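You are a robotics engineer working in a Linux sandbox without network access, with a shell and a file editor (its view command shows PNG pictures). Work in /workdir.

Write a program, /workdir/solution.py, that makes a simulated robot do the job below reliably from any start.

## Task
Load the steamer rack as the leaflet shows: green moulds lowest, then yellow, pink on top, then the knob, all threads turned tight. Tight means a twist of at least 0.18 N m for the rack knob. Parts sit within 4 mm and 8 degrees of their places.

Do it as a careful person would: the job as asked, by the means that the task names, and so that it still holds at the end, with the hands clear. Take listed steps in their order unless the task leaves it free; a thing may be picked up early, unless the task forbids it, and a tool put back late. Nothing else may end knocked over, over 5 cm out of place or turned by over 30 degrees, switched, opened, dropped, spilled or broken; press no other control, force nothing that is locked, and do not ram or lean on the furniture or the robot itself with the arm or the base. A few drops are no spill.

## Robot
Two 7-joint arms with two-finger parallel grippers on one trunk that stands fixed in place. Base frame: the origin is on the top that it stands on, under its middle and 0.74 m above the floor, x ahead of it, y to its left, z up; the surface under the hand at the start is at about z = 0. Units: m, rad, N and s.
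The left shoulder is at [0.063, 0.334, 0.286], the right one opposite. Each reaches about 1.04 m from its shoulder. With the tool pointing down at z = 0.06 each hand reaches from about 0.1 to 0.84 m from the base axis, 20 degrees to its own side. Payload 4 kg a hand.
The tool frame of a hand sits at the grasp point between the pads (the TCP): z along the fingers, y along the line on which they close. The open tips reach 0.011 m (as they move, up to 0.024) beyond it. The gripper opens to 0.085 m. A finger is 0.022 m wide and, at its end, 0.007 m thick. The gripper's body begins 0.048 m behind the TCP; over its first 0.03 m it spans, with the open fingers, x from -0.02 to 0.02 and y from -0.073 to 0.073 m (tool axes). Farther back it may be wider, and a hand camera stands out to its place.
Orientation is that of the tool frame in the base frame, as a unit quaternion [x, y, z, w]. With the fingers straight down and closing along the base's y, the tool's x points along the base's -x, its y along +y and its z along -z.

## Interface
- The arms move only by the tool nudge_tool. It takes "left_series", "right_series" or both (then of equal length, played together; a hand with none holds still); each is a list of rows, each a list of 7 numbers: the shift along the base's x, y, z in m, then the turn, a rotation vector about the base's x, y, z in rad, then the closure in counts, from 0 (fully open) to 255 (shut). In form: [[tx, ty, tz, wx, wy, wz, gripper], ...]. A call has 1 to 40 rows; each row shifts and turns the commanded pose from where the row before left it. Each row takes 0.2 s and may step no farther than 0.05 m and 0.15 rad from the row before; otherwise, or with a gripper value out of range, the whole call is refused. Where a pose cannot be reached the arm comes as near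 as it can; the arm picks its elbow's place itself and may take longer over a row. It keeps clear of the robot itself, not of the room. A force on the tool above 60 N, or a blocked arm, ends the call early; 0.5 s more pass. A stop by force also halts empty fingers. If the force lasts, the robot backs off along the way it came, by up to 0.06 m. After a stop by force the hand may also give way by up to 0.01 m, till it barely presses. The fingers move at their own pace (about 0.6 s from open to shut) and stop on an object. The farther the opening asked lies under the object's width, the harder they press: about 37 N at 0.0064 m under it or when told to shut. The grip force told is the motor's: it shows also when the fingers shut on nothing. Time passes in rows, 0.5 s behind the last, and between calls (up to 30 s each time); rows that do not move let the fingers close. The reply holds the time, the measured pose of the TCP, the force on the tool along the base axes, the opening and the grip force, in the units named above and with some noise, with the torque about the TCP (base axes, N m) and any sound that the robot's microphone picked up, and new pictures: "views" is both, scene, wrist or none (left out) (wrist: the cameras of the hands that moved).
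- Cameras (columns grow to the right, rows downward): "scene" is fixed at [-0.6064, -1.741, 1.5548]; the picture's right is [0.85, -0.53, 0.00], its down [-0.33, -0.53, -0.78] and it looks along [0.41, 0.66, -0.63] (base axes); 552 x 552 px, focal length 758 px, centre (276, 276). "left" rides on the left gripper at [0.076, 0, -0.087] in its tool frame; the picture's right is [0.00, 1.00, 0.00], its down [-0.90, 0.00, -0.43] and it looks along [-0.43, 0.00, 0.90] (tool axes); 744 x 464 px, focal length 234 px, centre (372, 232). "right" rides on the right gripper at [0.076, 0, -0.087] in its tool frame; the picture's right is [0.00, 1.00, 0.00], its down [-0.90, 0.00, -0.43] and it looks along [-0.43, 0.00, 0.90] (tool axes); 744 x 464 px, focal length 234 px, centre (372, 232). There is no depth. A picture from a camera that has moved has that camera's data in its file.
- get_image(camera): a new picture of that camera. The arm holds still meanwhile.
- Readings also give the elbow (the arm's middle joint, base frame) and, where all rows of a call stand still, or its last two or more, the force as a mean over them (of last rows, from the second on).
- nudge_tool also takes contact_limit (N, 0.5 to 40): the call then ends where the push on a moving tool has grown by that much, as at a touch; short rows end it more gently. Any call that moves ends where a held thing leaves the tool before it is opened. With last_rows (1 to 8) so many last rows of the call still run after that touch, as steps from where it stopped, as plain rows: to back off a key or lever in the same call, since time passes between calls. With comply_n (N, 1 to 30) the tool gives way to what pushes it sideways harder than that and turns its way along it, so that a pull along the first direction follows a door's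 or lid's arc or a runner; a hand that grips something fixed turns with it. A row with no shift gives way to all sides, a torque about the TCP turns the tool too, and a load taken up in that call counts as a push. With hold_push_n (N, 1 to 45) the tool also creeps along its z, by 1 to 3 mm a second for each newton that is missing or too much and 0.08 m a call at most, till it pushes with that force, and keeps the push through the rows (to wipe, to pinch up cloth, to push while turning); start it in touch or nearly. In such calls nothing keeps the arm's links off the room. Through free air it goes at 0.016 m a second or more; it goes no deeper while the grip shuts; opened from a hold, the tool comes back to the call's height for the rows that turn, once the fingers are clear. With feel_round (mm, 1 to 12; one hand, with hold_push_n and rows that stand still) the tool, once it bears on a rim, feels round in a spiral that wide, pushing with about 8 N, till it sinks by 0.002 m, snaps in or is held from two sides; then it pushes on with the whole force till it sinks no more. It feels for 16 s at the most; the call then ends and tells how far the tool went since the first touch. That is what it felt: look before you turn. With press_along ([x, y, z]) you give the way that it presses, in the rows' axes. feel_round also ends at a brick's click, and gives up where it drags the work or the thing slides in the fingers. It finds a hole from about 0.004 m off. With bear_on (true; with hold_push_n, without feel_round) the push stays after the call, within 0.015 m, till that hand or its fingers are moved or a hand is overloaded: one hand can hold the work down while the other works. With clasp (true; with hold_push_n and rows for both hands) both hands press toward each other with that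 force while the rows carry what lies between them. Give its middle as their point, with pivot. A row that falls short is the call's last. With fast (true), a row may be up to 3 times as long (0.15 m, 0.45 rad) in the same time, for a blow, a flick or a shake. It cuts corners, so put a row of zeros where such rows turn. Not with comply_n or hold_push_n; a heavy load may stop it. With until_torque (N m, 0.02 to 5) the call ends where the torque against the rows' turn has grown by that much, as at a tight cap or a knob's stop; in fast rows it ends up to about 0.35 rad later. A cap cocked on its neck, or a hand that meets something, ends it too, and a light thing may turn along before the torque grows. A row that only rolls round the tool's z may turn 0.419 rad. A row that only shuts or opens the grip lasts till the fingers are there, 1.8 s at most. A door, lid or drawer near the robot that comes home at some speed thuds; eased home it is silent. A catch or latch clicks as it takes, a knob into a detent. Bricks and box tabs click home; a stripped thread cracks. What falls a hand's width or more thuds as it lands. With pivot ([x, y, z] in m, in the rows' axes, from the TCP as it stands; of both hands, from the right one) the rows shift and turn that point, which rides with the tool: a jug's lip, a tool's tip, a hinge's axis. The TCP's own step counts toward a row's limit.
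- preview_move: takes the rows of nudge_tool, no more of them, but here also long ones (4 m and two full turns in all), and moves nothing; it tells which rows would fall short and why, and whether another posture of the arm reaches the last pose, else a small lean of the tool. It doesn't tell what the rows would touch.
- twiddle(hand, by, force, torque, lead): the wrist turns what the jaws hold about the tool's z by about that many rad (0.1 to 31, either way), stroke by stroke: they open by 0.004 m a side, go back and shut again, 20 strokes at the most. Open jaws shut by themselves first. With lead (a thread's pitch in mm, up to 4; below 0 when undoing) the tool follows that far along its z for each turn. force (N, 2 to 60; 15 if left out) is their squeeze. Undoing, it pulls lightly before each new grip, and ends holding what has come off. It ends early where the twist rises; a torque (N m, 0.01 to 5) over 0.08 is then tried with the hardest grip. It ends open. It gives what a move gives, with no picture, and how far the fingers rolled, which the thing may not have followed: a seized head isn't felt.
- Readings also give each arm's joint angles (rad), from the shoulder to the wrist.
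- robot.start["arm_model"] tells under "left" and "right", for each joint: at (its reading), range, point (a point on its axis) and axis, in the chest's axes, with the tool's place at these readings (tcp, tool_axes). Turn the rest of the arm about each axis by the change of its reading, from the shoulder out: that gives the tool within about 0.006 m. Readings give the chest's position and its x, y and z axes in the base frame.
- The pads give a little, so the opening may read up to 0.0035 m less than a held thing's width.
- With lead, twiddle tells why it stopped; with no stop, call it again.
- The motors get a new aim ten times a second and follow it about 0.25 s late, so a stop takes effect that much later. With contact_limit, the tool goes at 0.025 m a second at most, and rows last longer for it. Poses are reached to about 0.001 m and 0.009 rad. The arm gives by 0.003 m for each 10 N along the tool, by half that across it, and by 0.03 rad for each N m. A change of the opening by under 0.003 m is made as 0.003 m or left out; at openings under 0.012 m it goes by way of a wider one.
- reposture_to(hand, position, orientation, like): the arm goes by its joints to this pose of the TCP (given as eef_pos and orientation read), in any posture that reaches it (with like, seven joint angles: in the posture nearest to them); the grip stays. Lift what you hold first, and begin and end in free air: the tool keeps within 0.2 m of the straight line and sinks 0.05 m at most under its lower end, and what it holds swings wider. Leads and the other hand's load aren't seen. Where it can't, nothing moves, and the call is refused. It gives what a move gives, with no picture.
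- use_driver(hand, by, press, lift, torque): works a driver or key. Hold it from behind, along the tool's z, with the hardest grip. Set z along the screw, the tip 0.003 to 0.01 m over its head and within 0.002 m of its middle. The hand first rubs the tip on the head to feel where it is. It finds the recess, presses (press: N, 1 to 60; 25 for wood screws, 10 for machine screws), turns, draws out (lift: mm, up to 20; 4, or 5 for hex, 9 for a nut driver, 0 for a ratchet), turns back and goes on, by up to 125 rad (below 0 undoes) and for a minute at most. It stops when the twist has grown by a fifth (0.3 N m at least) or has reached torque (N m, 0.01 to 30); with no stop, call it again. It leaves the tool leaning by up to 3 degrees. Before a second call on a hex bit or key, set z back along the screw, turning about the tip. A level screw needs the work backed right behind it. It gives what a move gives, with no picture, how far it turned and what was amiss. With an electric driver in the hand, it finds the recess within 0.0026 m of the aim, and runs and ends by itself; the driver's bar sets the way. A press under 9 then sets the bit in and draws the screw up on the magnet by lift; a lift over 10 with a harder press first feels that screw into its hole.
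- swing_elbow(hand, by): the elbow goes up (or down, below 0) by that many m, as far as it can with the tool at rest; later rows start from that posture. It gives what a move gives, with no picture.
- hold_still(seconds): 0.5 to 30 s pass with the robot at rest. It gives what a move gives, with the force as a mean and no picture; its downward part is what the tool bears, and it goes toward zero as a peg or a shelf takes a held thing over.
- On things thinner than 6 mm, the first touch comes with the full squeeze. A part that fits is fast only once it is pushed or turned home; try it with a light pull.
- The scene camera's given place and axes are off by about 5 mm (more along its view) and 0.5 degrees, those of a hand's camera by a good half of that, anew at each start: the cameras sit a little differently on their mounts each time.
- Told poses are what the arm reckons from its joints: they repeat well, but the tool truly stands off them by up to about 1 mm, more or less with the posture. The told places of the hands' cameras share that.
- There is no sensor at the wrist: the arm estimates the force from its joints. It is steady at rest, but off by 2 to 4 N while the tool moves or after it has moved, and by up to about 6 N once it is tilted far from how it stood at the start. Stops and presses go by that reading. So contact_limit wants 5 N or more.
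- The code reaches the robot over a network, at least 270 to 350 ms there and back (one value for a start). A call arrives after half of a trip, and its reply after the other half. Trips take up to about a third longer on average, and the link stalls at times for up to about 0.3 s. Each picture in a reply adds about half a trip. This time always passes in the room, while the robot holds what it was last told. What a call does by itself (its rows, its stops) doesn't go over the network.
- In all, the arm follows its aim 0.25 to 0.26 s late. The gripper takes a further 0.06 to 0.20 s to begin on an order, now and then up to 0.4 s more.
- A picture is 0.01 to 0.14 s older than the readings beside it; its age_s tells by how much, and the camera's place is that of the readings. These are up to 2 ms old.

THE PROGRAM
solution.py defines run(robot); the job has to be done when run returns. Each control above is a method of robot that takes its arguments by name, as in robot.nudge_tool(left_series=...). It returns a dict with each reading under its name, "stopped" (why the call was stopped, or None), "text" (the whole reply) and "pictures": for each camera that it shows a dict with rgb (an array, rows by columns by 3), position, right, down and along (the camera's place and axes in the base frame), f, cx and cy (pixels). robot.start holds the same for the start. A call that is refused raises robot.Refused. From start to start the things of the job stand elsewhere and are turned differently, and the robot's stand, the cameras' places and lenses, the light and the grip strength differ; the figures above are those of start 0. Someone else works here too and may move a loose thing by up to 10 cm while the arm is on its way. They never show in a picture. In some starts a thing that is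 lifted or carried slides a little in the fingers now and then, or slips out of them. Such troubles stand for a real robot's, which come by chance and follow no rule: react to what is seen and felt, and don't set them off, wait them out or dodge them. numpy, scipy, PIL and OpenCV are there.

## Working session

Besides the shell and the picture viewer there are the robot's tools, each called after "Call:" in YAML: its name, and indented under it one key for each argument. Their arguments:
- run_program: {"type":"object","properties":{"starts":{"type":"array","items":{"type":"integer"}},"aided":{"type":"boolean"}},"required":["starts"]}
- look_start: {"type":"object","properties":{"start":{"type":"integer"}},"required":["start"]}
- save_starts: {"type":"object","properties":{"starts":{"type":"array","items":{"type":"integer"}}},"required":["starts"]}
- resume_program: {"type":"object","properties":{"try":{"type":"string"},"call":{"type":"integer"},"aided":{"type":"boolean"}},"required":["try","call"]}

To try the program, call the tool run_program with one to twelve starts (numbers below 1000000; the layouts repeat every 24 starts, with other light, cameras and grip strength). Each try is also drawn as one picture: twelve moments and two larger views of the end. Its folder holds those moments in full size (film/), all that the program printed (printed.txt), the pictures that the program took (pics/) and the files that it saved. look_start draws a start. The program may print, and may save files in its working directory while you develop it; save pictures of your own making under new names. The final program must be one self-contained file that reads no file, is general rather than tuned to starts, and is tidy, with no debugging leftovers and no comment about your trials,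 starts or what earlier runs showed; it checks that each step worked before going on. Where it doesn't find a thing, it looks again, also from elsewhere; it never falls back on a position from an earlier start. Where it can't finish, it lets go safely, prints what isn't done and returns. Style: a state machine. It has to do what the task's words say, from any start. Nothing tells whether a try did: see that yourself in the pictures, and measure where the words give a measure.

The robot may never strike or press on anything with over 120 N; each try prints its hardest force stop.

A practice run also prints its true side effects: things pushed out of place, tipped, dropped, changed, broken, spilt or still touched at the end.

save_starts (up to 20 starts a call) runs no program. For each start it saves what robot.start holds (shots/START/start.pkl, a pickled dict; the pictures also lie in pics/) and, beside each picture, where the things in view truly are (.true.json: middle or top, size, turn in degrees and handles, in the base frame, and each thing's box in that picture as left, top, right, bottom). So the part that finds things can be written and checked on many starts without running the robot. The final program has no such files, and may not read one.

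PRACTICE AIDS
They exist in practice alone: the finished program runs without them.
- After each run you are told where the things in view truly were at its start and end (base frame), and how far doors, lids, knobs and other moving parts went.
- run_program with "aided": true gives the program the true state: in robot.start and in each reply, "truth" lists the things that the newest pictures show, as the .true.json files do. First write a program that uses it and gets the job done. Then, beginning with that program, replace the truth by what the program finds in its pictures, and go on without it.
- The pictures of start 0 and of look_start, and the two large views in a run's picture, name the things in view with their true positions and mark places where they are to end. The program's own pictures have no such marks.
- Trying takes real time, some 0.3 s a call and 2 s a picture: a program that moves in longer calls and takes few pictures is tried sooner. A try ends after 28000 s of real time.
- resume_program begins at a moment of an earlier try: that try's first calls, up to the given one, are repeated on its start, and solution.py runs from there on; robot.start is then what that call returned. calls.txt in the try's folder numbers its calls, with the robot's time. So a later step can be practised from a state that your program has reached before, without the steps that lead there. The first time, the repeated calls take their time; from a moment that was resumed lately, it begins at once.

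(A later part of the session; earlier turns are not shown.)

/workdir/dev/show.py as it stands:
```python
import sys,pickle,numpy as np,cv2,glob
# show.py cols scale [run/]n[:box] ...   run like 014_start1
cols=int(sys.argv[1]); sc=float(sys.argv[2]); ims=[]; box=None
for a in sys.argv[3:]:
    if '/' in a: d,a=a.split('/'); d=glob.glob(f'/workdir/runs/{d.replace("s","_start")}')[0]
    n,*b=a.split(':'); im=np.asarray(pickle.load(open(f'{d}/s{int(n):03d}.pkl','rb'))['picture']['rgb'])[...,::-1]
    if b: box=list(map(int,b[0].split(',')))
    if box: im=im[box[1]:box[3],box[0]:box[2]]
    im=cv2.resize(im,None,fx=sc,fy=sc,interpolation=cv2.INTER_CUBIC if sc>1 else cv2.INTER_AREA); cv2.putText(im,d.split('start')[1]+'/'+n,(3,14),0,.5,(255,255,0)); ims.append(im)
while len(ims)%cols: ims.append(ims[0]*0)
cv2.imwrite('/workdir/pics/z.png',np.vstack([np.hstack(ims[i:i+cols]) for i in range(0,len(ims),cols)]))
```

Call:
run_program:
  starts: [70,72,73,74,76,79,82,84,86,89,92,95]
  aided: true

```text
start 70: the program ran to its end; ended at 913 s after 314 calls; force stops 0; side effects: none; picture: runs/037_start70/film.png
truly, at the start (base frame, m): steamer rack foot middle [0.418, -0.011, 0.081], turned 104.0 degrees; steamer plate middle [0.284, 0.373, 0.014], turned -92.0 degrees; green cake mould middle [0.358, -0.24, 0.021], turned -90.0 degrees; green cake mould middle [0.28, -0.162, 0.021], turned -90.0 degrees; green cake mould middle [0.436, -0.318, 0.021], turned -90.0 degrees; rack spacer middle [0.463, 0.389, 0.017], turned -23.0 degrees; steamer plate middle [0.28, 0.209, 0.014], turned -92.0 degrees; yellow cake mould middle [0.28, -0.318, 0.021], turned -90.0 degrees; yellow cake mould middle [0.358, -0.162, 0.021], turned -90.0 degrees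; yellow cake mould middle [0.436, -0.24, 0.021], turned -90.0 degrees; rack spacer middle [0.484, 0.436, 0.017], turned 118.0 degrees; steamer plate middle [0.423, 0.287, 0.014], turned -92.0 degrees; pink cake mould middle [0.166, -0.319, 0.017], turned 97.0 degrees; pink cake mould middle [0.358, -0.318, 0.021], turned -90.0 degrees; pink cake mould middle [0.436, -0.162, 0.021], turned -90.0 degrees; rack knob middle [0.434, 0.166, 0.024], turned -92.0 degrees
truly, at the end (base frame, m): steamer rack foot middle [0.418, -0.011, 0.081], turned 104.0 degrees; steamer plate middle [0.419, -0.01, 0.136], turned 149.0 degrees; yellow cake mould middle [0.396, -0.049, 0.082], turned -105.0 degrees; yellow cake mould middle [0.397, 0.029, 0.082], turned -74.0 degrees; yellow cake mould middle [0.465, -0.011, 0.082], turned -59.0 degrees; steamer plate middle [0.418, -0.01, 0.09], turned 150.0 degrees; pink cake mould middle [0.397, 0.03, 0.128], turned 178.0 degrees; pink cake mould middle [0.395, -0.049, 0.128], turned -63.0 degrees; pink cake mould middle [0.274, -0.093, 0.022], turned -61.0 degrees; rack knob middle [0.434, 0.166, 0.024], turned -92.0 degrees; rack tray middle [0.352, 0.289, 0.007], turned -92.0 degrees; red tea towel middle [0.347, -0.475, 0.018], its own corners [[0.403, -0.417, 0.001], [0.441, -0.461, 0.001], [0.25, -0.561, 0.001], [0.279, -0.359, 0.01]], 24% lying open
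carry: the right hand did not arrive: stopped in row 5 (right hand): the held thing left the tool; the commanded pose is now the measured one
approach: the pink mould lies otherwise than it seemed
approach: the pink mould is not where it was
approach: the pink mould lies otherwise than it seemed
approach: the pink mould lies otherwise than it seemed
approach: the pink mould lies otherwise than it seemed
approach: the pink mould lies otherwise than it seemed
approach: the pink mould lies otherwise than it seemed
approach: the pink mould lies otherwise than it seemed
Not done: pink mould, knob

start 72: the program ran to its end; ended at 1157 s after 447 calls; force stops 0; side effects: none; picture: runs/037_start72/film.png
truly, at the start (base frame, m): steamer rack foot middle [0.248, -0.143, 0.081], turned -150.0 degrees; steamer plate middle [0.258, 0.217, 0.014], turned -90.0 degrees; green cake mould middle [0.308, -0.39, 0.021], turned -90.0 degrees; green cake mould middle [0.23, -0.312, 0.021], turned -90.0 degrees; green cake mould middle [0.386, -0.468, 0.021], turned -90.0 degrees; rack spacer middle [0.371, 0.358, 0.013], turned -156.0 degrees; steamer plate middle [0.258, 0.053, 0.014], turned -90.0 degrees; yellow cake mould middle [0.091, -0.436, 0.017], turned -104.0 degrees; yellow cake mould middle [0.308, -0.312, 0.021], turned -90.0 degrees; yellow cake mould middle [0.386, -0.39, 0.021], turned -90.0 degrees; rack spacer middle [0.434, 0.363, 0.013], turned 168.0 degrees; steamer plate middle [0.399, 0.135, 0.014], turned -90.0 degrees; pink cake mould middle [0.214, -0.451, 0.021], turned 169.0 degrees; pink cake mould middle [0.308, -0.468, 0.021], turned -90.0 degrees; pink cake mould middle [0.386, -0.312, 0.021], turned -90.0 degrees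; rack knob middle [0.397, -0.123, 0.02], turned 35.0 degrees
truly, at the end (base frame, m): steamer rack foot middle [0.249, -0.145, 0.081], turned -152.0 degrees; steamer plate middle [0.248, -0.145, 0.136], turned 171.0 degrees; green cake mould middle [0.214, -0.116, 0.036], turned -20.0 degrees; steamer plate middle [0.249, -0.145, 0.044], turned 51.0 degrees; yellow cake mould middle [0.214, -0.116, 0.082], turned -34.0 degrees; steamer plate middle [0.249, -0.145, 0.09], turned 170.0 degrees; pink cake mould middle [0.24, -0.19, 0.128], turned -102.0 degrees; pink cake mould middle [0.213, -0.116, 0.128], turned -14.0 degrees; pink cake mould middle [0.29, -0.129, 0.128], turned -19.0 degrees; rack knob middle [0.249, -0.145, 0.166], turned 42.0 degrees; red tea towel middle [0.297, -0.625, 0.018], its own corners [[0.353, -0.567, 0.001], [0.39, -0.611, 0.001], [0.2, -0.711, 0.001], [0.229, -0.509, 0.01]], 24% lying open; rack tray middle [0.328, 0.135, 0.007], turned -90.0 degrees; mould tray middle [0.308, -0.39, 0.007], turned -90.0 degrees
seat: the spacer did not go down to its place: stopped in row 2 (left hand): the force on the tool changed by as much as was asked; the commanded pose now lies on the row's line, as far along as the tool got
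The rack is loaded and its knob is tight.

start 73: the program ran to its end; ended at 1104 s after 429 calls; force stops 0; side effects: none; picture: runs/037_start73/film.png
truly, at the start (base frame, m): steamer rack foot middle [0.193, -0.212, 0.081], turned 100.0 degrees; steamer plate middle [0.196, 0.164, 0.014], turned -90.0 degrees; green cake mould middle [0.258, -0.44, 0.021], turned -90.0 degrees; green cake mould middle [0.186, -0.341, 0.021], turned -92.0 degrees; green cake mould middle [0.336, -0.518, 0.021], turned -90.0 degrees; rack spacer middle [0.409, 0.287, 0.013], turned -148.0 degrees; steamer plate middle [0.196, 0.0, 0.014], turned -90.0 degrees; yellow cake mould middle [0.18, -0.518, 0.021], turned -90.0 degrees; yellow cake mould middle [0.258, -0.362, 0.021], turned -90.0 degrees; yellow cake mould middle [0.336, -0.44, 0.021], turned -90.0 degrees; rack spacer middle [0.32, 0.287, 0.013], turned -126.0 degrees; steamer plate middle [0.337, 0.082, 0.014], turned -90.0 degrees; pink cake mould middle [-0.012, -0.425, 0.017], turned 56.0 degrees; pink cake mould middle [0.258, -0.518, 0.021], turned -90.0 degrees; pink cake mould middle [0.336, -0.362, 0.021], turned -90.0 degrees; rack knob middle [0.372, -0.223, 0.02], turned 148.0 degrees
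truly, at the end (base frame, m): steamer rack foot middle [0.193, -0.213, 0.081], turned 99.0 degrees; steamer plate middle [0.193, -0.213, 0.136], turned 168.0 degrees; green cake mould middle [0.182, -0.259, 0.036], turned -30.0 degrees; steamer plate middle [0.193, -0.213, 0.044], turned -72.0 degrees; yellow cake mould middle [0.178, -0.256, 0.082], turned -47.0 degrees; steamer plate middle [0.193, -0.213, 0.09], turned -79.0 degrees; pink cake mould middle [0.237, -0.199, 0.128], turned -143.0 degrees; pink cake mould middle [0.159, -0.182, 0.128], turned -7.0 degrees; pink cake mould middle [0.183, -0.258, 0.128], turned -62.0 degrees; rack knob middle [0.193, -0.213, 0.166], turned -143.0 degrees; red tea towel middle [0.247, -0.675, 0.018], its own corners [[0.303, -0.617, 0.001], [0.34, -0.661, 0.001], [0.15, -0.761, 0.001], [0.179, -0.559, 0.01]], 24% lying open; mould tray middle [0.258, -0.44, 0.007], turned -90.0 degrees; rack tray middle [0.266, 0.082, 0.007], turned -90.0 degrees; steamer leaflet middle [0.516, -0.561, 0.133], turned -87.0 degrees
grasp: the knob is not in the fingers
The rack is loaded and its knob is tight.

start 74: the program ran to its end; ended at 1075 s after 443 calls; force stops 0; side effects: none; picture: runs/037_start74/film.png
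truly, at the start (base frame, m): steamer rack foot middle [0.239, -0.014, 0.081], turned 89.0 degrees; steamer plate middle [0.208, 0.367, 0.014], turned -90.0 degrees; green cake mould middle [0.241, -0.235, 0.021], turned 6.0 degrees; green cake mould middle [0.18, -0.162, 0.021], turned -90.0 degrees; green cake mould middle [0.336, -0.318, 0.021], turned -90.0 degrees; rack spacer middle [0.23, 0.492, 0.013], turned -102.0 degrees; steamer plate middle [0.208, 0.203, 0.014], turned -90.0 degrees; yellow cake mould middle [0.18, -0.318, 0.021], turned -90.0 degrees; yellow cake mould middle [0.258, -0.162, 0.021], turned -90.0 degrees; yellow cake mould middle [0.336, -0.24, 0.021], turned -90.0 degrees; rack spacer middle [0.354, 0.506, 0.013], turned 25.0 degrees; steamer plate middle [0.349, 0.285, 0.014], turned -90.0 degrees; pink cake mould middle [-0.003, -0.23, 0.017], turned -125.0 degrees; pink cake mould middle [0.258, -0.318, 0.021], turned -90.0 degrees; pink cake mould middle [0.336, -0.162, 0.021], turned -90.0 degrees; rack knob middle [0.373, 0.134, 0.024], turned 131.0 degrees
truly, at the end (base frame, m): steamer rack foot middle [0.238, -0.014, 0.081], turned 85.0 degrees; steamer plate middle [0.238, -0.014, 0.136], turned 154.0 degrees; green cake mould middle [0.205, 0.018, 0.036], turned 41.0 degrees; green cake mould middle [0.227, -0.06, 0.036], turned -109.0 degrees; steamer plate middle [0.238, -0.014, 0.044], turned 166.0 degrees; yellow cake mould middle [0.212, 0.023, 0.082], turned -126.0 degrees; yellow cake mould middle [0.22, -0.055, 0.082], turned -5.0 degrees; steamer plate middle [0.238, -0.014, 0.09], turned -85.0 degrees; pink cake mould middle [0.283, -0.011, 0.128], turned 153.0 degrees; pink cake mould middle [0.212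, 0.025, 0.128], turned -83.0 degrees; pink cake mould middle [0.217, -0.055, 0.128], turned -113.0 degrees; rack knob middle [0.238, -0.014, 0.166], turned 63.0 degrees; red tea towel middle [0.247, -0.475, 0.018], its own corners [[0.303, -0.417, 0.001], [0.341, -0.461, 0.001], [0.15, -0.561, 0.001], [0.179, -0.359, 0.01]], 24% lying open; rack tray middle [0.278, 0.285, 0.007], turned -90.0 degrees; mould tray middle [0.258, -0.24, 0.007], turned -90.0 degrees
The rack is loaded and its knob is tight.

start 76: the program ran to its end; ended at 1079 s after 423 calls; force stops 0; side effects: none; picture: runs/037_start76/film.png
truly, at the start (base frame, m): steamer rack foot middle [0.3, -0.139, 0.081], turned -94.0 degrees; steamer plate middle [0.251, 0.221, 0.014], turned -89.0 degrees; green cake mould middle [0.308, -0.39, 0.021], turned -90.0 degrees; green cake mould middle [0.216, -0.288, 0.021], turned 11.0 degrees; green cake mould middle [0.386, -0.468, 0.021], turned -90.0 degrees; rack spacer middle [0.406, 0.29, 0.017], turned 124.0 degrees; steamer plate middle [0.253, 0.057, 0.014], turned -89.0 degrees; yellow cake mould middle [0.063, -0.492, 0.017], turned -8.0 degrees; yellow cake mould middle [0.308, -0.312, 0.021], turned -90.0 degrees; yellow cake mould middle [0.386, -0.39, 0.021], turned -90.0 degrees; rack spacer middle [0.346, 0.354, 0.013], turned 1.0 degrees; steamer plate middle [0.393, 0.14, 0.014], turned -89.0 degrees; pink cake mould middle [0.23, -0.39, 0.021], turned -90.0 degrees; pink cake mould middle [0.308, -0.468, 0.021], turned -90.0 degrees; pink cake mould middle [0.386, -0.312, 0.021], turned -90.0 degrees; rack knob middle [0.425, -0.129, 0.02], turned 108.0 degrees
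truly, at the end (base frame, m): steamer rack foot middle [0.302, -0.141, 0.081], turned -96.0 degrees; steamer plate middle [0.303, -0.141, 0.136], turned -162.0 degrees; green cake mould middle [0.257, -0.134, 0.036], turned 12.0 degrees; green cake mould middle [0.319, -0.184, 0.036], turned -4.0 degrees; steamer plate middle [0.302, -0.14, 0.044], turned -38.0 degrees; steamer plate middle [0.302, -0.14, 0.09], turned -161.0 degrees; pink cake mould middle [0.257, -0.131, 0.128], turned -36.0 degrees; pink cake mould middle [0.317, -0.183, 0.128], turned -50.0 degrees; pink cake mould middle [0.333, -0.107, 0.128], turned -96.0 degrees; rack knob middle [0.302, -0.141, 0.166], turned 169.0 degrees; red tea towel middle [0.297, -0.625, 0.018], its own corners [[0.353, -0.567, 0.001], [0.391, -0.611, 0.001], [0.2, -0.711, 0.001], [0.229, -0.509, 0.01]], 24% lying open; rack tray middle [0.322, 0.14, 0.007], turned -89.0 degrees; mould tray middle [0.308, -0.39, 0.007], turned -90.0 degrees
align: the rack is not where it was
The rack is loaded and its knob is tight.

start 79: the program ran to its end; ended at 1009 s after 405 calls; force stops 0; side effects: none; picture: runs/037_start79/film.png
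truly, at the start (base frame, m): steamer rack foot middle [0.404, 0.001, 0.081], turned -52.0 degrees; steamer plate middle [0.308, 0.367, 0.014], turned -90.0 degrees; green cake mould middle [0.358, -0.24, 0.021], turned -90.0 degrees; green cake mould middle [0.28, -0.162, 0.021], turned -90.0 degrees; green cake mould middle [0.452, -0.311, 0.021], turned 166.0 degrees; rack spacer middle [0.357, 0.537, 0.013], turned -117.0 degrees; steamer plate middle [0.308, 0.203, 0.014], turned -90.0 degrees; yellow cake mould middle [0.28, -0.318, 0.021], turned -90.0 degrees; yellow cake mould middle [0.358, -0.162, 0.021], turned -90.0 degrees; yellow cake mould middle [0.436, -0.24, 0.021], turned -90.0 degrees; rack spacer middle [0.504, 0.497, 0.013], turned -67.0 degrees; steamer plate middle [0.449, 0.285, 0.014], turned -90.0 degrees; pink cake mould middle [0.272, -0.235, 0.021], turned -7.0 degrees; pink cake mould middle [0.358, -0.318, 0.021], turned -90.0 degrees; pink cake mould middle [0.459, -0.154, 0.021], turned -38.0 degrees; rack knob middle [0.463, 0.165, 0.024], turned -90.0 degrees
truly, at the end (base frame, m): steamer rack foot middle [0.403, 0.0, 0.081], turned -53.0 degrees; steamer plate middle [0.403, 0.0, 0.136], turned 140.0 degrees; steamer plate middle [0.403, 0.0, 0.09], turned -95.0 degrees; pink cake mould middle [0.374, -0.034, 0.128], turned 3.0 degrees; pink cake mould middle [0.387, 0.043, 0.128], turned -50.0 degrees; pink cake mould middle [0.448, -0.007, 0.128], turned -27.0 degrees; rack knob middle [0.403, 0.0, 0.166], turned -136.0 degrees; rack tray middle [0.378, 0.285, 0.007], turned -90.0 degrees; red tea towel middle [0.347, -0.475, 0.018], its own corners [[0.403, -0.417, 0.001], [0.441, -0.461, 0.001], [0.25, -0.561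, 0.001], [0.28, -0.359, 0.01]], 24% lying open
carry: the right hand did not arrive: stopped in row 3 (right hand): the held thing left the tool; the commanded pose is now the measured one
align: the rack is not where it was
The rack is loaded and its knob is tight.

start 82: the program ran to its end; ended at 992 s after 406 calls; force stops 0; side effects: none; picture: runs/037_start82/film.png
truly, at the start (base frame, m): steamer rack foot middle [0.296, -0.196, 0.081], turned -54.0 degrees; steamer plate middle [0.29, 0.168, 0.014], turned -89.0 degrees; green cake mould middle [0.358, -0.44, 0.021], turned -90.0 degrees; green cake mould middle [0.285, -0.349, 0.021], turned -156.0 degrees; green cake mould middle [0.436, -0.518, 0.021], turned -90.0 degrees; rack spacer middle [0.418, 0.233, 0.017], turned 101.0 degrees; steamer plate middle [0.292, 0.004, 0.014], turned -89.0 degrees; yellow cake mould middle [0.175, -0.413, 0.017], turned -45.0 degrees; yellow cake mould middle [0.358, -0.362, 0.021], turned -90.0 degrees; yellow cake mould middle [0.436, -0.44, 0.021], turned -90.0 degrees; rack spacer middle [0.474, 0.209, 0.017], turned -89.0 degrees; steamer plate middle [0.432, 0.087, 0.014], turned -89.0 degrees; pink cake mould middle [0.259, -0.462, 0.021], turned -3.0 degrees; pink cake mould middle [0.358, -0.518, 0.021], turned -90.0 degrees; pink cake mould middle [0.461, -0.368, 0.021], turned 8.0 degrees; rack knob middle [0.447, -0.057, 0.024], turned -139.0 degrees
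truly, at the end (base frame, m): steamer rack foot middle [0.297, -0.198, 0.081], turned -56.0 degrees; steamer plate middle [0.297, -0.198, 0.136], turned 151.0 degrees; green cake mould middle [0.279, -0.24, 0.036], turned -58.0 degrees; green cake mould middle [0.343, -0.194, 0.036], turned -116.0 degrees; steamer plate middle [0.298, -0.198, 0.044], turned -84.0 degrees; yellow cake mould middle [0.343, -0.197, 0.082], turned -57.0 degrees; yellow cake mould middle [0.275, -0.24, 0.082], turned -109.0 degrees; steamer plate middle [0.297, -0.198, 0.09], turned 153.0 degrees; pink cake mould middle [0.274, -0.239, 0.128], turned 47.0 degrees; pink cake mould middle [0.274, -0.159, 0.128], turned -16.0 degrees; pink cake mould middle [0.342, -0.197, 0.128], turned 34.0 degrees; rack knob middle [0.297, -0.198, 0.166], turned 172.0 degrees; rack tray middle [0.361, 0.086, 0.007], turned -89.0 degrees; red tea towel middle [0.347, -0.675, 0.018], its own corners [[0.403, -0.617, 0.001], [0.44, -0.661, 0.001], [0.25, -0.761, 0.001], [0.279, -0.559, 0.01]], 24% lying open; mould tray middle [0.358, -0.44, 0.007], turned -90.0 degrees
The rack is loaded and its knob is tight.

start 84: the program ran to its end; ended at 978 s after 394 calls; force stops 0; side effects: none; picture: runs/037_start84/film.png
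truly, at the start (base frame, m): steamer rack foot middle [0.291, 0.006, 0.081], turned -71.0 degrees; steamer plate middle [0.308, 0.367, 0.014], turned -90.0 degrees; green cake mould middle [0.371, -0.237, 0.021], turned -91.0 degrees; green cake mould middle [0.294, -0.158, 0.021], turned -91.0 degrees; green cake mould middle [0.448, -0.316, 0.021], turned -91.0 degrees; rack spacer middle [0.446, 0.415, 0.017], turned -41.0 degrees; steamer plate middle [0.308, 0.203, 0.014], turned -90.0 degrees; yellow cake mould middle [0.089, -0.232, 0.017], turned -86.0 degrees; yellow cake mould middle [0.372, -0.159, 0.021], turned -91.0 degrees; yellow cake mould middle [0.449, -0.238, 0.021], turned -91.0 degrees; rack spacer middle [0.412, 0.489, 0.013], turned -160.0 degrees; steamer plate middle [0.449, 0.285, 0.014], turned -90.0 degrees; pink cake mould middle [0.184, -0.212, 0.017], turned -117.0 degrees; pink cake mould middle [0.37, -0.315, 0.021], turned -91.0 degrees; pink cake mould middle [0.45, -0.16, 0.021], turned -91.0 degrees; rack knob middle [0.463, 0.165, 0.024], turned -90.0 degrees
truly, at the end (base frame, m): steamer rack foot middle [0.292, 0.006, 0.081], turned -72.0 degrees; steamer plate middle [0.292, 0.005, 0.136], turned -88.0 degrees; green cake mould middle [0.269, 0.045, 0.036], turned -62.0 degrees; steamer plate middle [0.292, 0.006, 0.044], turned -89.0 degrees; yellow cake mould middle [0.268, 0.043, 0.082], turned -64.0 degrees; steamer plate middle [0.292, 0.005, 0.09], turned -88.0 degrees; pink cake mould middle [0.338, 0.006, 0.128], turned -105.0 degrees; pink cake mould middle [0.267, 0.044, 0.128], turned -51.0 degrees; pink cake mould middle [0.271, -0.036, 0.128], turned -94.0 degrees; rack knob middle [0.292, 0.006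, 0.166], turned -43.0 degrees; rack tray middle [0.378, 0.285, 0.007], turned -90.0 degrees; red tea towel middle [0.347, -0.475, 0.018], its own corners [[0.403, -0.417, 0.001], [0.441, -0.461, 0.001], [0.25, -0.561, 0.001], [0.281, -0.362, 0.01]], 24% lying open
The rack is loaded and its knob is tight.

start 86: the program ran to its end; ended at 952 s after 392 calls; force stops 0; side effects: none; picture: runs/037_start86/film.png
truly, at the start (base frame, m): steamer rack foot middle [0.402, -0.004, 0.081], turned 121.0 degrees; steamer plate middle [0.308, 0.367, 0.014], turned -90.0 degrees; green cake mould middle [0.358, -0.24, 0.021], turned -90.0 degrees; green cake mould middle [0.286, -0.184, 0.021], turned 101.0 degrees; green cake mould middle [0.436, -0.318, 0.021], turned -90.0 degrees; rack spacer middle [0.476, 0.544, 0.013], turned -162.0 degrees; steamer plate middle [0.308, 0.203, 0.014], turned -90.0 degrees; yellow cake mould middle [0.28, -0.318, 0.021], turned -90.0 degrees; yellow cake mould middle [0.358, -0.162, 0.021], turned -90.0 degrees; yellow cake mould middle [0.436, -0.24, 0.021], turned -90.0 degrees; rack spacer middle [0.474, 0.429, 0.017], turned 174.0 degrees; steamer plate middle [0.449, 0.285, 0.014], turned -90.0 degrees; pink cake mould middle [0.163, -0.303, 0.017], turned 176.0 degrees; pink cake mould middle [0.358, -0.318, 0.021], turned -90.0 degrees; pink cake mould middle [0.436, -0.162, 0.021], turned -90.0 degrees; rack knob middle [0.463, 0.165, 0.024], turned -90.0 degrees
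truly, at the end (base frame, m): steamer rack foot middle [0.402, -0.006, 0.081], turned 121.0 degrees; steamer plate middle [0.402, -0.007, 0.136], turned 145.0 degrees; steamer plate middle [0.402, -0.006, 0.044], turned -91.0 degrees; yellow cake mould middle [0.377, -0.044, 0.082], turned -77.0 degrees; steamer plate middle [0.402, -0.006, 0.09], turned -93.0 degrees; pink cake mould middle [0.448, -0.01, 0.128], turned 129.0 degrees; pink cake mould middle [0.382, 0.035, 0.128], turned -49.0 degrees; pink cake mould middle [0.375, -0.044, 0.128], turned -93.0 degrees; rack knob middle [0.402, -0.006, 0.166], turned -124.0 degrees; rack tray middle [0.378, 0.285, 0.007], turned -90.0 degrees; red tea towel middle [0.347, -0.475, 0.018], its own corners [[0.403, -0.417, 0.001], [0.441, -0.461, 0.001], [0.25, -0.561, 0.001], [0.279, -0.359, 0.01]], 24% lying open
The rack is loaded and its knob is tight.

start 89: the program ran to its end; ended at 1099 s after 457 calls; force stops 0; side effects: none; picture: runs/037_start89/film.png
truly, at the start (base frame, m): steamer rack foot middle [0.256, 0.0, 0.081], turned -93.0 degrees; steamer plate middle [0.208, 0.367, 0.014], turned -90.0 degrees; green cake mould middle [0.268, -0.237, 0.021], turned -92.0 degrees; green cake mould middle [0.19, -0.137, 0.021], turned 51.0 degrees; green cake mould middle [0.343, -0.318, 0.021], turned -92.0 degrees; rack spacer middle [0.377, 0.531, 0.013], turned -67.0 degrees; steamer plate middle [0.208, 0.203, 0.014], turned -90.0 degrees; yellow cake mould middle [0.186, -0.239, 0.021], turned -55.0 degrees; yellow cake mould middle [0.271, -0.159, 0.021], turned -92.0 degrees; yellow cake mould middle [0.346, -0.24, 0.021], turned -92.0 degrees; rack spacer middle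 [0.385, 0.44, 0.017], turned 137.0 degrees; steamer plate middle [0.349, 0.285, 0.014], turned -90.0 degrees; pink cake mould middle [0.265, -0.315, 0.021], turned -92.0 degrees; pink cake mould middle [0.371, -0.153, 0.021], turned -67.0 degrees; rack knob middle [0.365, 0.137, 0.024], turned 18.0 degrees; steamer leaflet middle [0.521, -0.38, 0.133], turned -89.0 degrees
truly, at the end (base frame, m): steamer rack foot middle [0.258, -0.001, 0.081], turned -93.0 degrees; steamer plate middle [0.258, -0.001, 0.136], turned -115.0 degrees; green cake mould middle [0.215, -0.019, 0.036], turned 133.0 degrees; steamer plate middle [0.258, -0.001, 0.044], turned -128.0 degrees; yellow cake mould middle [0.214, -0.015, 0.082], turned -63.0 degrees; steamer plate middle [0.258, -0.001, 0.09], turned -132.0 degrees; pink cake mould middle [0.22, -0.027, 0.128], turned -41.0 degrees; pink cake mould middle [0.299, -0.022, 0.128], turned -41.0 degrees; pink cake mould middle [0.254, 0.044, 0.128], turned -83.0 degrees; rack knob middle [0.258, -0.001, 0.166], turned -40.0 degrees; red tea towel middle [0.247, -0.475, 0.018], its own corners [[0.303, -0.417, 0.001], [0.341, -0.461, 0.001], [0.15, -0.561, 0.001], [0.18, -0.36, 0.01]], 24% lying open; rack tray middle [0.278, 0.285, 0.007], turned -90.0 degrees
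approach: the left arm has no room to go on
carry: the left hand did not arrive: stopped in row 3 (left hand): the held thing left the tool; the commanded pose is now the measured one
carry: the right hand did not arrive: stopped in row 3 (right hand): the held thing left the tool; the commanded pose is now the measured one
The rack is loaded and its knob is tight.

start 92: the program ran to its end; ended at 1023 s after 415 calls; force stops 0; side effects: none; picture: runs/037_start92/film.png
truly, at the start (base frame, m): steamer rack foot middle [0.261, 0.006, 0.081], turned 17.0 degrees; steamer plate middle [0.258, 0.367, 0.014], turned -90.0 degrees; green cake mould middle [0.308, -0.24, 0.021], turned -90.0 degrees; green cake mould middle [0.211, -0.154, 0.021], turned 153.0 degrees; green cake mould middle [0.386, -0.318, 0.021], turned -90.0 degrees; rack spacer middle [0.279, 0.511, 0.013], turned 95.0 degrees; steamer plate middle [0.258, 0.203, 0.014], turned -90.0 degrees; yellow cake mould middle [0.093, -0.225, 0.017], turned -176.0 degrees; yellow cake mould middle [0.308, -0.162, 0.021], turned -90.0 degrees; yellow cake mould middle [0.407, -0.241, 0.021], turned -129.0 degrees; rack spacer middle [0.394, 0.384, 0.017], turned 87.0 degrees; steamer plate middle [0.399, 0.285, 0.014], turned -90.0 degrees; pink cake mould middle [0.23, -0.24, 0.021], turned -90.0 degrees; pink cake mould middle [0.308, -0.318, 0.021], turned -90.0 degrees; pink cake mould middle [0.386, -0.162, 0.021], turned -90.0 degrees; rack knob middle [0.384, 0.162, 0.024], turned -9.0 degrees
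truly, at the end (base frame, m): steamer rack foot middle [0.261, 0.005, 0.081], turned 16.0 degrees; steamer plate middle [0.26, 0.005, 0.136], turned 152.0 degrees; green cake mould middle [0.234, 0.044, 0.036], turned -50.0 degrees; steamer plate middle [0.261, 0.005, 0.044], turned -86.0 degrees; yellow cake mould middle [0.235, 0.043, 0.082], turned -108.0 degrees; steamer plate middle [0.26, 0.005, 0.09], turned -88.0 degrees; pink cake mould middle [0.306, 0.007, 0.128], turned -67.0 degrees; pink cake mould middle [0.238, -0.035, 0.128], turned -33.0 degrees; pink cake mould middle [0.236, 0.043, 0.128], turned -79.0 degrees; rack knob middle [0.261, 0.005, 0.166], turned -67.0 degrees; red tea towel middle [0.297, -0.475, 0.018], its own corners [[0.353, -0.417, 0.001], [0.391, -0.461, 0.001], [0.2, -0.561, 0.001], [0.229, -0.359, 0.01]], 24% lying open; rack tray middle [0.328, 0.285, 0.007], turned -90.0 degrees
grasp: the fingers met something on their way down to the green mould
The rack is loaded and its knob is tight.

start 95: the program ran to its end; ended at 974 s after 392 calls; force stops 0; side effects: none; picture: runs/037_start95/film.png
truly, at the start (base frame, m): steamer rack foot middle [0.426, -0.026, 0.081], turned -90.0 degrees; steamer plate middle [0.298, 0.362, 0.014], turned -90.0 degrees; green cake mould middle [0.358, -0.24, 0.021], turned -90.0 degrees; green cake mould middle [0.258, -0.18, 0.021], turned 73.0 degrees; green cake mould middle [0.461, -0.312, 0.021], turned -106.0 degrees; rack spacer middle [0.327, 0.498, 0.013], turned -73.0 degrees; steamer plate middle [0.297, 0.198, 0.014], turned -90.0 degrees; yellow cake mould middle [0.289, -0.275, 0.021], turned 85.0 degrees; yellow cake mould middle [0.358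, -0.162, 0.021], turned -90.0 degrees; yellow cake mould middle [0.436, -0.24, 0.021], turned -90.0 degrees; rack spacer middle [0.496, 0.489, 0.013], turned -137.0 degrees; steamer plate middle [0.439, 0.279, 0.014], turned -90.0 degrees; pink cake mould middle [0.086, -0.218, 0.017], turned 93.0 degrees; pink cake mould middle [0.358, -0.318, 0.021], turned -90.0 degrees; pink cake mould middle [0.436, -0.162, 0.021], turned -90.0 degrees; rack knob middle [0.452, 0.159, 0.024], turned -90.0 degrees
truly, at the end (base frame, m): steamer rack foot middle [0.426, -0.026, 0.081], turned -90.0 degrees; steamer plate middle [0.426, -0.027, 0.136], turned 148.0 degrees; green cake mould middle [0.403, 0.014, 0.036], turned -92.0 degrees; steamer plate middle [0.426, -0.027, 0.044], turned -90.0 degrees; yellow cake mould middle [0.4, 0.013, 0.082], turned -92.0 degrees; steamer plate middle [0.426, -0.027, 0.09], turned -87.0 degrees; pink cake mould middle [0.404, 0.015, 0.128], turned -1.0 degrees; pink cake mould middle [0.471, -0.029, 0.128], turned -48.0 degrees; pink cake mould middle [0.402, -0.066, 0.128], turned -109.0 degrees; rack knob middle [0.426, -0.026, 0.166], turned -130.0 degrees; rack tray middle [0.368, 0.279, 0.007], turned -90.0 degrees; red tea towel middle [0.347, -0.475, 0.018], its own corners [[0.403, -0.417, 0.001], [0.441, -0.461, 0.001], [0.25, -0.561, 0.001], [0.28, -0.359, 0.01]], 24% lying open
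approach: the spacer is not where it was
The rack is loaded and its knob is tight.
```

```bash
cd /workdir; grep -nE "^PRINT|FALLEN|LOOSE|  plan |TRUTH NEW| shot " runs/037_start70/log.txt | tail -75 | cut -c1-170; cat src/e_tipped.py
```

```text
323:  #143 shot s028 right
337:  #150 shot s029 right
350:  #155 shot s030 right
356:  plan right yellow mould [ 0.4355 -0.2413] -> [ 0.4642 -0.0118] az -75->-45 tilt 10 cost 0.26 legs 3 cpu 0.7
360:  #158 shot s031 right
374:  #165 shot s032 right
387:  #170 shot s033 right
395:  plan left spacer [0.4833 0.4379] -> [ 0.4161 -0.0102] az -105->-165 tilt 38 cost 0.80 legs 2 cpu 0.7
399:  #175 shot s034 left
422:  #182 shot s035 left
437:  #184 shot s036 left
458:  #190 shot s037 left
464:  plan left plate [0.283  0.3731] -> [ 0.4159 -0.0103] az -75->-194 tilt 38 cost 0.77 legs 3 cpu 0.4
468:  #193 shot s038 left
483:  #200 shot s039 left
493:  #202 shot s040 left
509:  #208 shot s041 left
516:  plan right pink mould [ 0.1669 -0.3167] -> [0.3946 0.029 ] az 30->120 tilt 40 cost 1.64 legs 7 cpu 3.9
526:  #218 shot s042 right
540:  #225 shot s043 right
548:  #227 shot s044 right
561:  #232 shot s045 right
567:  plan right pink mould [ 0.3571 -0.3193] -> [ 0.3953 -0.0508] az 75->105 tilt 10 cost 0.25 legs 3 cpu 0.8
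571:  #235 shot s046 right
585:  #242 shot s047 right
598:  #247 shot s048 right
604:  plan right pink mould [ 0.4358 -0.1633] -> [ 0.4645 -0.0103] az -165->-150 tilt 10 cost 0.24 legs 3 cpu 0.6
608:  #250 shot s049 right
622:PRINT carry: the right hand did not arrive: stopped in row 5 (right hand): the held thing left the tool; the commanded pose is now the measured one
627:  #259 shot s050 right
628:    TRUTH NEW PLACE pink cake mould [0.274, -0.093, 0.022] -61.0 61
630:  FALLEN pink mould None
632:  #261 shot s051 right
634:  FALLEN pink mould None
636:  #263 shot s052 right
638:  FALLEN pink mould (array([ 0.2683, -0.0911]), 68, 165)
640:  plan right pink mould [ 0.2683 -0.0911] -> [ 0.1558 -0.1561] az 345->360 tilt 0 cost 0.47 legs 6 cpu 0.7
645:  #267 shot s053 right
647:  LOOSE pink mould [ 0.2683 -0.0911] 68 165 -> (array([ 0.266 , -0.0919]), 0, 0)
649:PRINT approach: the pink mould lies otherwise than it seemed
654:  plan right pink mould [ 0.266  -0.0919] -> [ 0.4645 -0.0103] az -45->-45 tilt 10 cost 0.29 legs 2 cpu 0.5
658:  #271 shot s054 right
660:  LOOSE pink mould [ 0.266  -0.0919] 0 0 -> None
662:PRINT approach: the pink mould is not where it was
667:  #274 shot s055 right
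669:  FALLEN pink mould None
672:  #277 shot s056 right
674:  FALLEN pink mould None
677:  #280 shot s057 right
679:  FALLEN pink mould (array([ 0.266 , -0.0916]), 68, 165)
681:  plan right pink mould [ 0.266  -0.0916] -> [ 0.1967 -0.1316] az 345->345 tilt -10 cost 0.44 legs 2 cpu 0.6
685:  #283 shot s058 right
687:  LOOSE pink mould [ 0.266  -0.0916] 68 165 -> (array([ 0.2674, -0.0924]), 0, 0)
689:PRINT approach: the pink mould lies otherwise than it seemed
694:  plan right pink mould [ 0.2674 -0.0924] -> [ 0.4645 -0.0103] az 135->135 tilt 10 cost 0.33 legs 5 cpu 0.6
699:  #288 shot s059 right
701:  LOOSE pink mould [ 0.2674 -0.0924] 0 0 -> (array([ 0.2638, -0.0902]), 68, 165)
703:PRINT approach: the pink mould lies otherwise than it seemed
709:  plan right pink mould [ 0.2638 -0.0902] -> [ 0.1945 -0.1302] az 345->345 tilt -10 cost 0.55 legs 5 cpu 0.8
714:  #294 shot s060 right
716:  LOOSE pink mould [ 0.2638 -0.0902] 68 165 -> (array([ 0.2674, -0.0923]), 0, 0)
718:PRINT approach: the pink mould lies otherwise than it seemed
723:  plan right pink mould [ 0.2674 -0.0923] -> [ 0.4645 -0.0103] az 135->135 tilt 10 cost 0.33 legs 5 cpu 0.8
728:  #299 shot s061 right
730:  LOOSE pink mould [ 0.2674 -0.0923] 0 0 -> (array([ 0.2638, -0.0902]), 68, 165)
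732:PRINT approach: the pink mould lies otherwise than it seemed
738:  plan right pink mould [ 0.2638 -0.0902] -> [ 0.1945 -0.1302] az 345->345 tilt -10 cost 0.54 legs 5 cpu 0.7
743:  #305 shot s062 right
745:  LOOSE pink mould [ 0.2638 -0.0902] 68 165 -> (array([ 0.2673, -0.0923]), 0, 0)
747:PRINT approach: the pink mould lies otherwise than it seemed
752:  plan right pink mould [ 0.2673 -0.0923] -> [ 0.4645 -0.0103] az 30->-0 tilt 10 cost 0.96 legs 2 cpu 0.6
756:  #309 shot s063 right
758:  LOOSE pink mould [ 0.2673 -0.0923] 0 0 -> (array([ 0.2659, -0.0908]), 68, 165)
760:PRINT approach: the pink mould lies otherwise than it seemed
762:PRINT Not done: pink mould, knob
# ------------------------------------------------------------------------ parts that have fallen

PROFILE = {"mould": ((0.0157, -0.0265), (0.0178, -0.0245), (0.0225, -0.0075), (0.0256, -0.0075), (0.0256, 0.0075)),
           "knob": ((0.0117, -0.032), (0.0117, -0.013), (0.019, -0.0085), (0.019, 0.006), (0.016, 0.008)),
           "spacer": ((0.011, -0.013), (0.011, 0.013))}      # radius and height of its circles, from where it is widest
ON_ITS_SIDE = {"mould": np.radians([90, 68]), "knob": np.radians([85, 68]), "spacer": np.radians([90])}
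TILE = 0.05                                          # within a square this wide a part keeps its outline


def attitudes(part):
    """The part in all the ways in which it can come to rest at its place."""
    standing = [(0.0, 0.0)] + [(math.pi, 0.0)] * (part.kind != "spacer")
    return [replace(part, tip=tip, yaw=yaw) for tip, yaw in (*standing, *product(ON_ITS_SIDE[part.kind], AZIMUTHS))]


def drawing(part, eye, z, pixel):
    """The part as it shows from the eye on a level plane, with the end that faces the eye in a second shade."""
    frame, around = turn(2, part.yaw) @ turn(1, part.tip), heading(np.arange(24) * TAU / 24)
    rings = np.array([np.c_[radius * around, np.full(24, height)] for radius, height in PROFILE[part.kind]]) @ frame.T
    rays = rings + (*part.xy, part.base - rings[..., 2].min()) - eye
    points = (eye[:2] + rays[..., :2] * (z - eye[2]) / rays[..., 2:] - part.xy) / pixel
    half = int(np.abs(points).max()) + 4
    canvas, points = np.zeros((8 * half + 4,) * 2, np.uint8), np.int32(4 * (points + half + 0.5))
    for ends in zip(points, points[1:]):
        cv2.fillConvexPoly(canvas, cv2.convexHull(np.vstack(ends)), 200)
    for end, outward in ((0, -frame[:, 2]), (-1, frame[:, 2])):
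        if rays[end, 0] @ outward < -0.3 * length(rays[end, 0]):
            cv2.fillConvexPoly(canvas, points[end], 100)
    return cv2.GaussianBlur(cv2.resize(np.float32(canvas) / 200, (2 * half + 1,) * 2, interpolation=cv2.INTER_AREA), (0, 0), 0.6)


def sight_fallen(shot, part):
    """How well a part matches in its best attitude within half a tile of its place, and the part as it lies there."""
    z = RADIUS[part.kind]
    edges, sightings = EdgeMap(shot, part.xy, z, TILE / 2 + 2 * z + 0.01), [(0.0, part)]
    close = np.abs(edges.grid - part.xy).max(-1) <= TILE / 2 + edges.pixel
    for guess in attitudes(part) if edges.seen[close].any() else ():
        shape = drawing(guess, shot.eye, z, edges.pixel)
        score = edges.match(length(slopes(shape)), slopes(shape)) * close
        spot = np.unravel_index(score.argmax(), score.shape)
        rgb = cv2.getRectSubPix(edges.rgb, shape.shape, (float(spot[1]), float(spot[0])))
        inside, outside = rgb[shape > 0.45], rgb[(shape > 0) & (shape < 0.1)]
        shade_fits = (np.median(inside) > 1.15 * np.median(outside) if part.kind == "spacer"
                      else colour_name(inside, share=0.5) == (part.colour or "pink"))
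        sightings.append((score[spot] + 0.05 * (not guess.tip) - 0.15 * (not shade_fits), replace(guess, xy=edges.grid[spot])))
    return max(sightings, key=lambda entry: entry[0])


def find_fallen(shot, name):
    """The part of this name, however it lies, if it is seen anywhere below the camera; or None."""
    *colour, kind = name.split()
    places = TILE * square(6).reshape(-1, 2)
    places = shot.eye[:2] + places[length(places) < 0.85 * shot.eye[2]]
    score, part = max((sight_fallen(shot, Part(kind, xy, TRAY_FLOOR / 2, colour="".join(colour))) for xy in places),
                      key=lambda entry: entry[0])
    return part if score > 0.6 else None
```

```bash
cd /workdir; rm -f pics/z.png; python3 dev/show.py 3 0.7 037s70/50 51 52 53 54 57 58 59 63; sed -n 612,632p runs/037_start70/log.txt | cut -c1-220
```

```text
  fit pink mould n1 -> [ 0.4352 -0.1627] base 0.0040 yaw -0.0 d [-0.   0.4  0. ] match [0.72]
== grasp (rack 13)
  #251 t597.2 r 5 {} pos [ 0.4319 -0.1635  0.0754] F [1.1, 1.8, 0.9] M [-0.29, 0.01, -0.04] open 0.068 grip 0.1 q [ 0.52  0.5   0.11  2.13 -0.07  0.34 -0.1 ] stop None 
  #252 t599.0 r 2 {'contact_limit': 8} pos [ 0.4317 -0.1639  0.05  ] F [-1.4, -0.9, 1.5] M [0.03, -0.36, 0.07] open 0.068 grip 0.2 q [ 0.51  0.56  0.09  2.15 -0.08  0.26 -0.09] stop None 
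  #253 t600.7 r 1 {} pos [ 0.4318 -0.1637  0.0504] F [-1.1, -0.3, 1.2] M [-0.05, -0.34, 0.05] open 0.0517 grip 19.1 q [ 0.5   0.56  0.09  2.15 -0.08  0.26 -0.09] stop None 
== carry (rack 13)
  #254 t602.2 r 3 {} pos [ 0.4315 -0.1634  0.0599] F [-0.5, 0.4, -0.3] M [-0.03, -0.18, -0.1] open 0.0517 grip 19.6 q [ 0.51  0.54  0.09  2.15 -0.08  0.29 -0.09] stop None 
  #255 t603.6 r 3 {} pos [ 0.4318 -0.1646  0.1164] F [1.5, 0.8, -2.4] M [-0.05, 0.08, -0.18] open 0.0517 grip 18.6 q [ 0.53  0.4   0.12  2.09 -0.05  0.48 -0.11] stop None 
  #256 t605.3 r 11 {} pos [ 0.4443 -0.1283  0.1753] F [-1.7, 2.1, -3.6] M [-0.33, -0.57, -0.28] open 0.0467 grip 0.1 q [ 0.6   0.34  0.12  1.94 -0.02  0.7  -0.14] stop stopped in row 5 (right hand): the held thing left t
!!  carry Trouble('the right hand did not arrive: stopped in row 5 (right hand): the held thing left the tool; the commanded pose is now the measured one')
PRINT carry: the right hand did not arrive: stopped in row 5 (right hand): the held thing left the tool; the commanded pose is now the measured one
== recover (rack 13)
  #257 t606.8 r 1 {} pos [ 0.4442 -0.1281  0.1752] F [-2.3, 1.7, -3.8] M [-0.29, -0.64, -0.28] open 0.0676 grip 0.1 q [ 0.59  0.34  0.12  1.94 -0.02  0.7  -0.14] stop None 
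  #258 t608.0 r 1 {'contact_limit': 15} pos [ 0.4444 -0.1281  0.1853] F [-0.7, 1.8, 0.2] M [-0.31, -0.27, -0.28] open 0.0676 grip 0.0 q [ 0.6   0.32  0.12  1.92 -0.01  0.73 -0.14] stop None 
== search (rack 13)
  #259 shot s050 right
    TRUTH NEW PLACE pink cake mould [0.274, -0.093, 0.022] -61.0 61
    truth near rack: [('racsp', [0.418, -0.01, 0.113], 56.0, 0), ('stepl', [0.418, -0.01, 0.09], 150.0, 0), ('pinmo', [0.397, 0.03, 0.128], 178.0, 0), ('pinmo', [0.395, -0.049, 0.128], -63.0, 0)]
  FALLEN pink mould None
  #260 t633.0 r 4 {} pos [ 0.3846 -0.1489  0.2066] F [0.6, 0.2, -0.4] M [0.08, 0.09, -0.1] open 0.0676 grip 0.2 q [ 0.61  0.2   0.11  1.99 -0.    0.85 -0.18] stop None 
  #261 shot s051 right
```

View /workdir/pics/z.png

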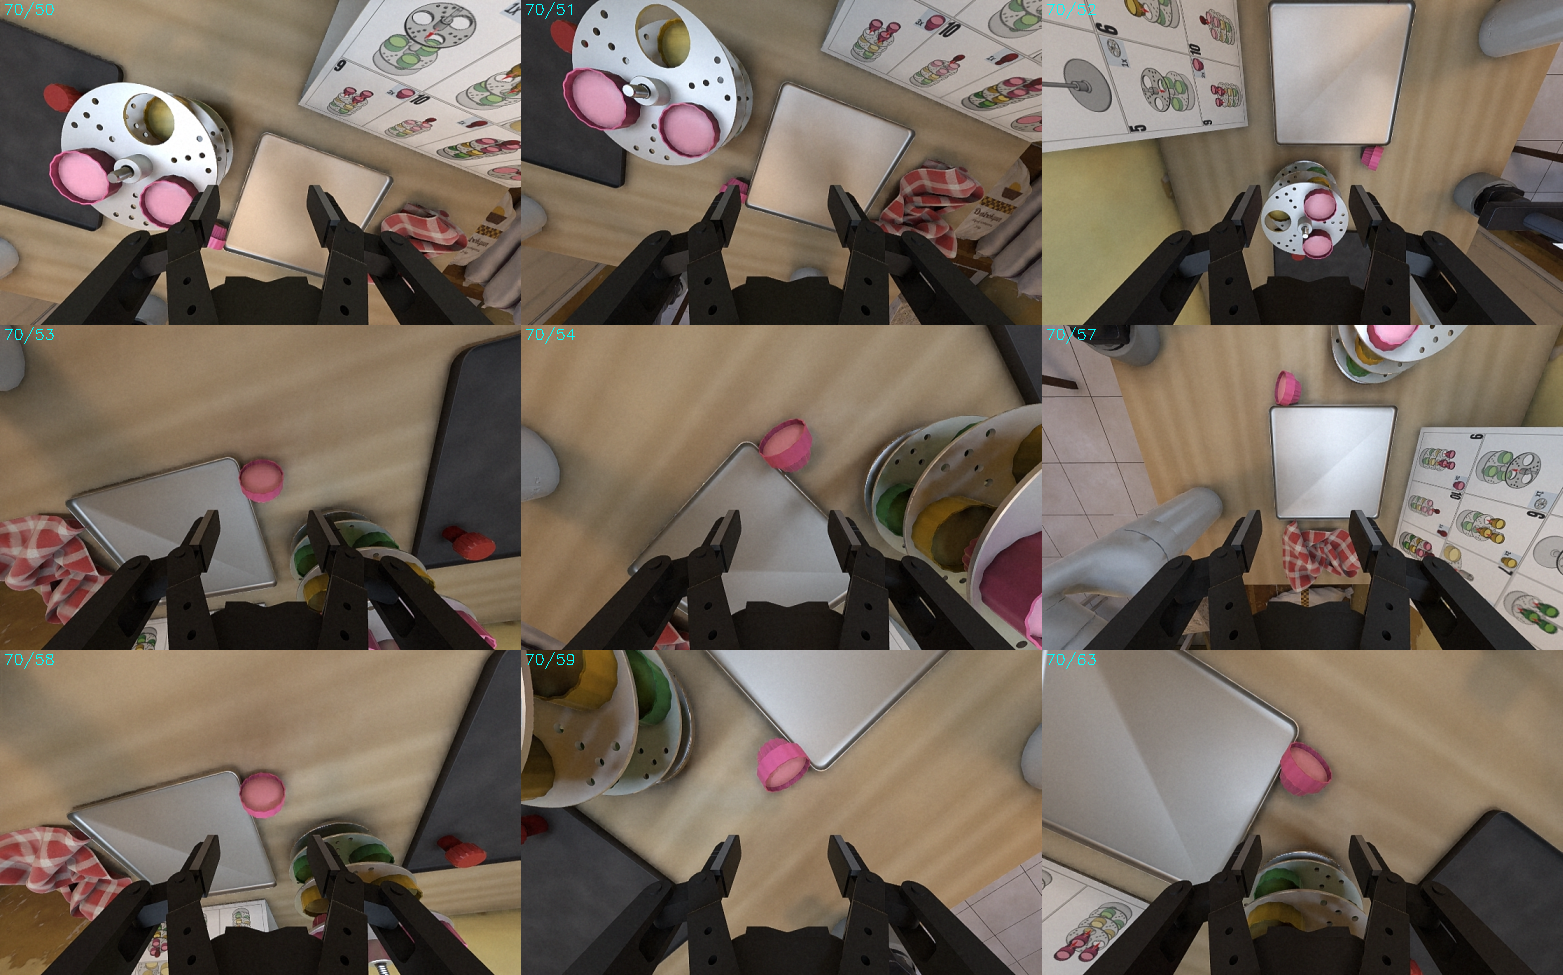

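```bash
cd /workdir; grep -h "TRUTH NEW PLACE" runs/*/log.txt | awk '$NF>10' | sort | uniq | cut -c1-120
```

```text
    TRUTH NEW PLACE green cake mould [0.126, -0.246, 0.026] -135.0 90
    TRUTH NEW PLACE pink cake mould [0.274, -0.093, 0.022] -61.0 61
    TRUTH NEW PLACE pink cake mould [0.275, -0.268, 0.021] 20.0 180
    TRUTH NEW PLACE rack knob [0.381, 0.176, 0.023] 0.0 90
    TRUTH NEW PLACE rack knob [0.384, 0.156, 0.024] -80.0 180
    TRUTH NEW PLACE rack knob [0.385, 0.174, 0.023] 0.0 90
    TRUTH NEW PLACE rack knob [0.415, -0.145, 0.019] 150.0 90
    TRUTH NEW PLACE rack knob [0.435, -0.117, 0.019] 135.0 90
    TRUTH NEW PLACE rack spacer [0.267, 0.52, 0.01] 75.0 90
    TRUTH NEW PLACE rack spacer [0.363, -0.238, 0.01] 154.0 90
    TRUTH NEW PLACE rack spacer [0.392, 0.39, 0.014] 15.0 90
    TRUTH NEW PLACE rack spacer [0.392, 0.392, 0.014] 16.0 90
    TRUTH NEW PLACE rack spacer [0.403, 0.298, 0.02] 50.0 120
    TRUTH NEW PLACE rack spacer [0.409, 0.298, 0.02] 56.0 118
    TRUTH NEW PLACE rack spacer [0.426, 0.48, 0.01] -112.0 90
    TRUTH NEW PLACE yellow cake mould [0.083, -0.244, 0.026] -15.0 90
    TRUTH NEW PLACE yellow cake mould [0.204, -0.337, 0.026] 180.0 90
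```

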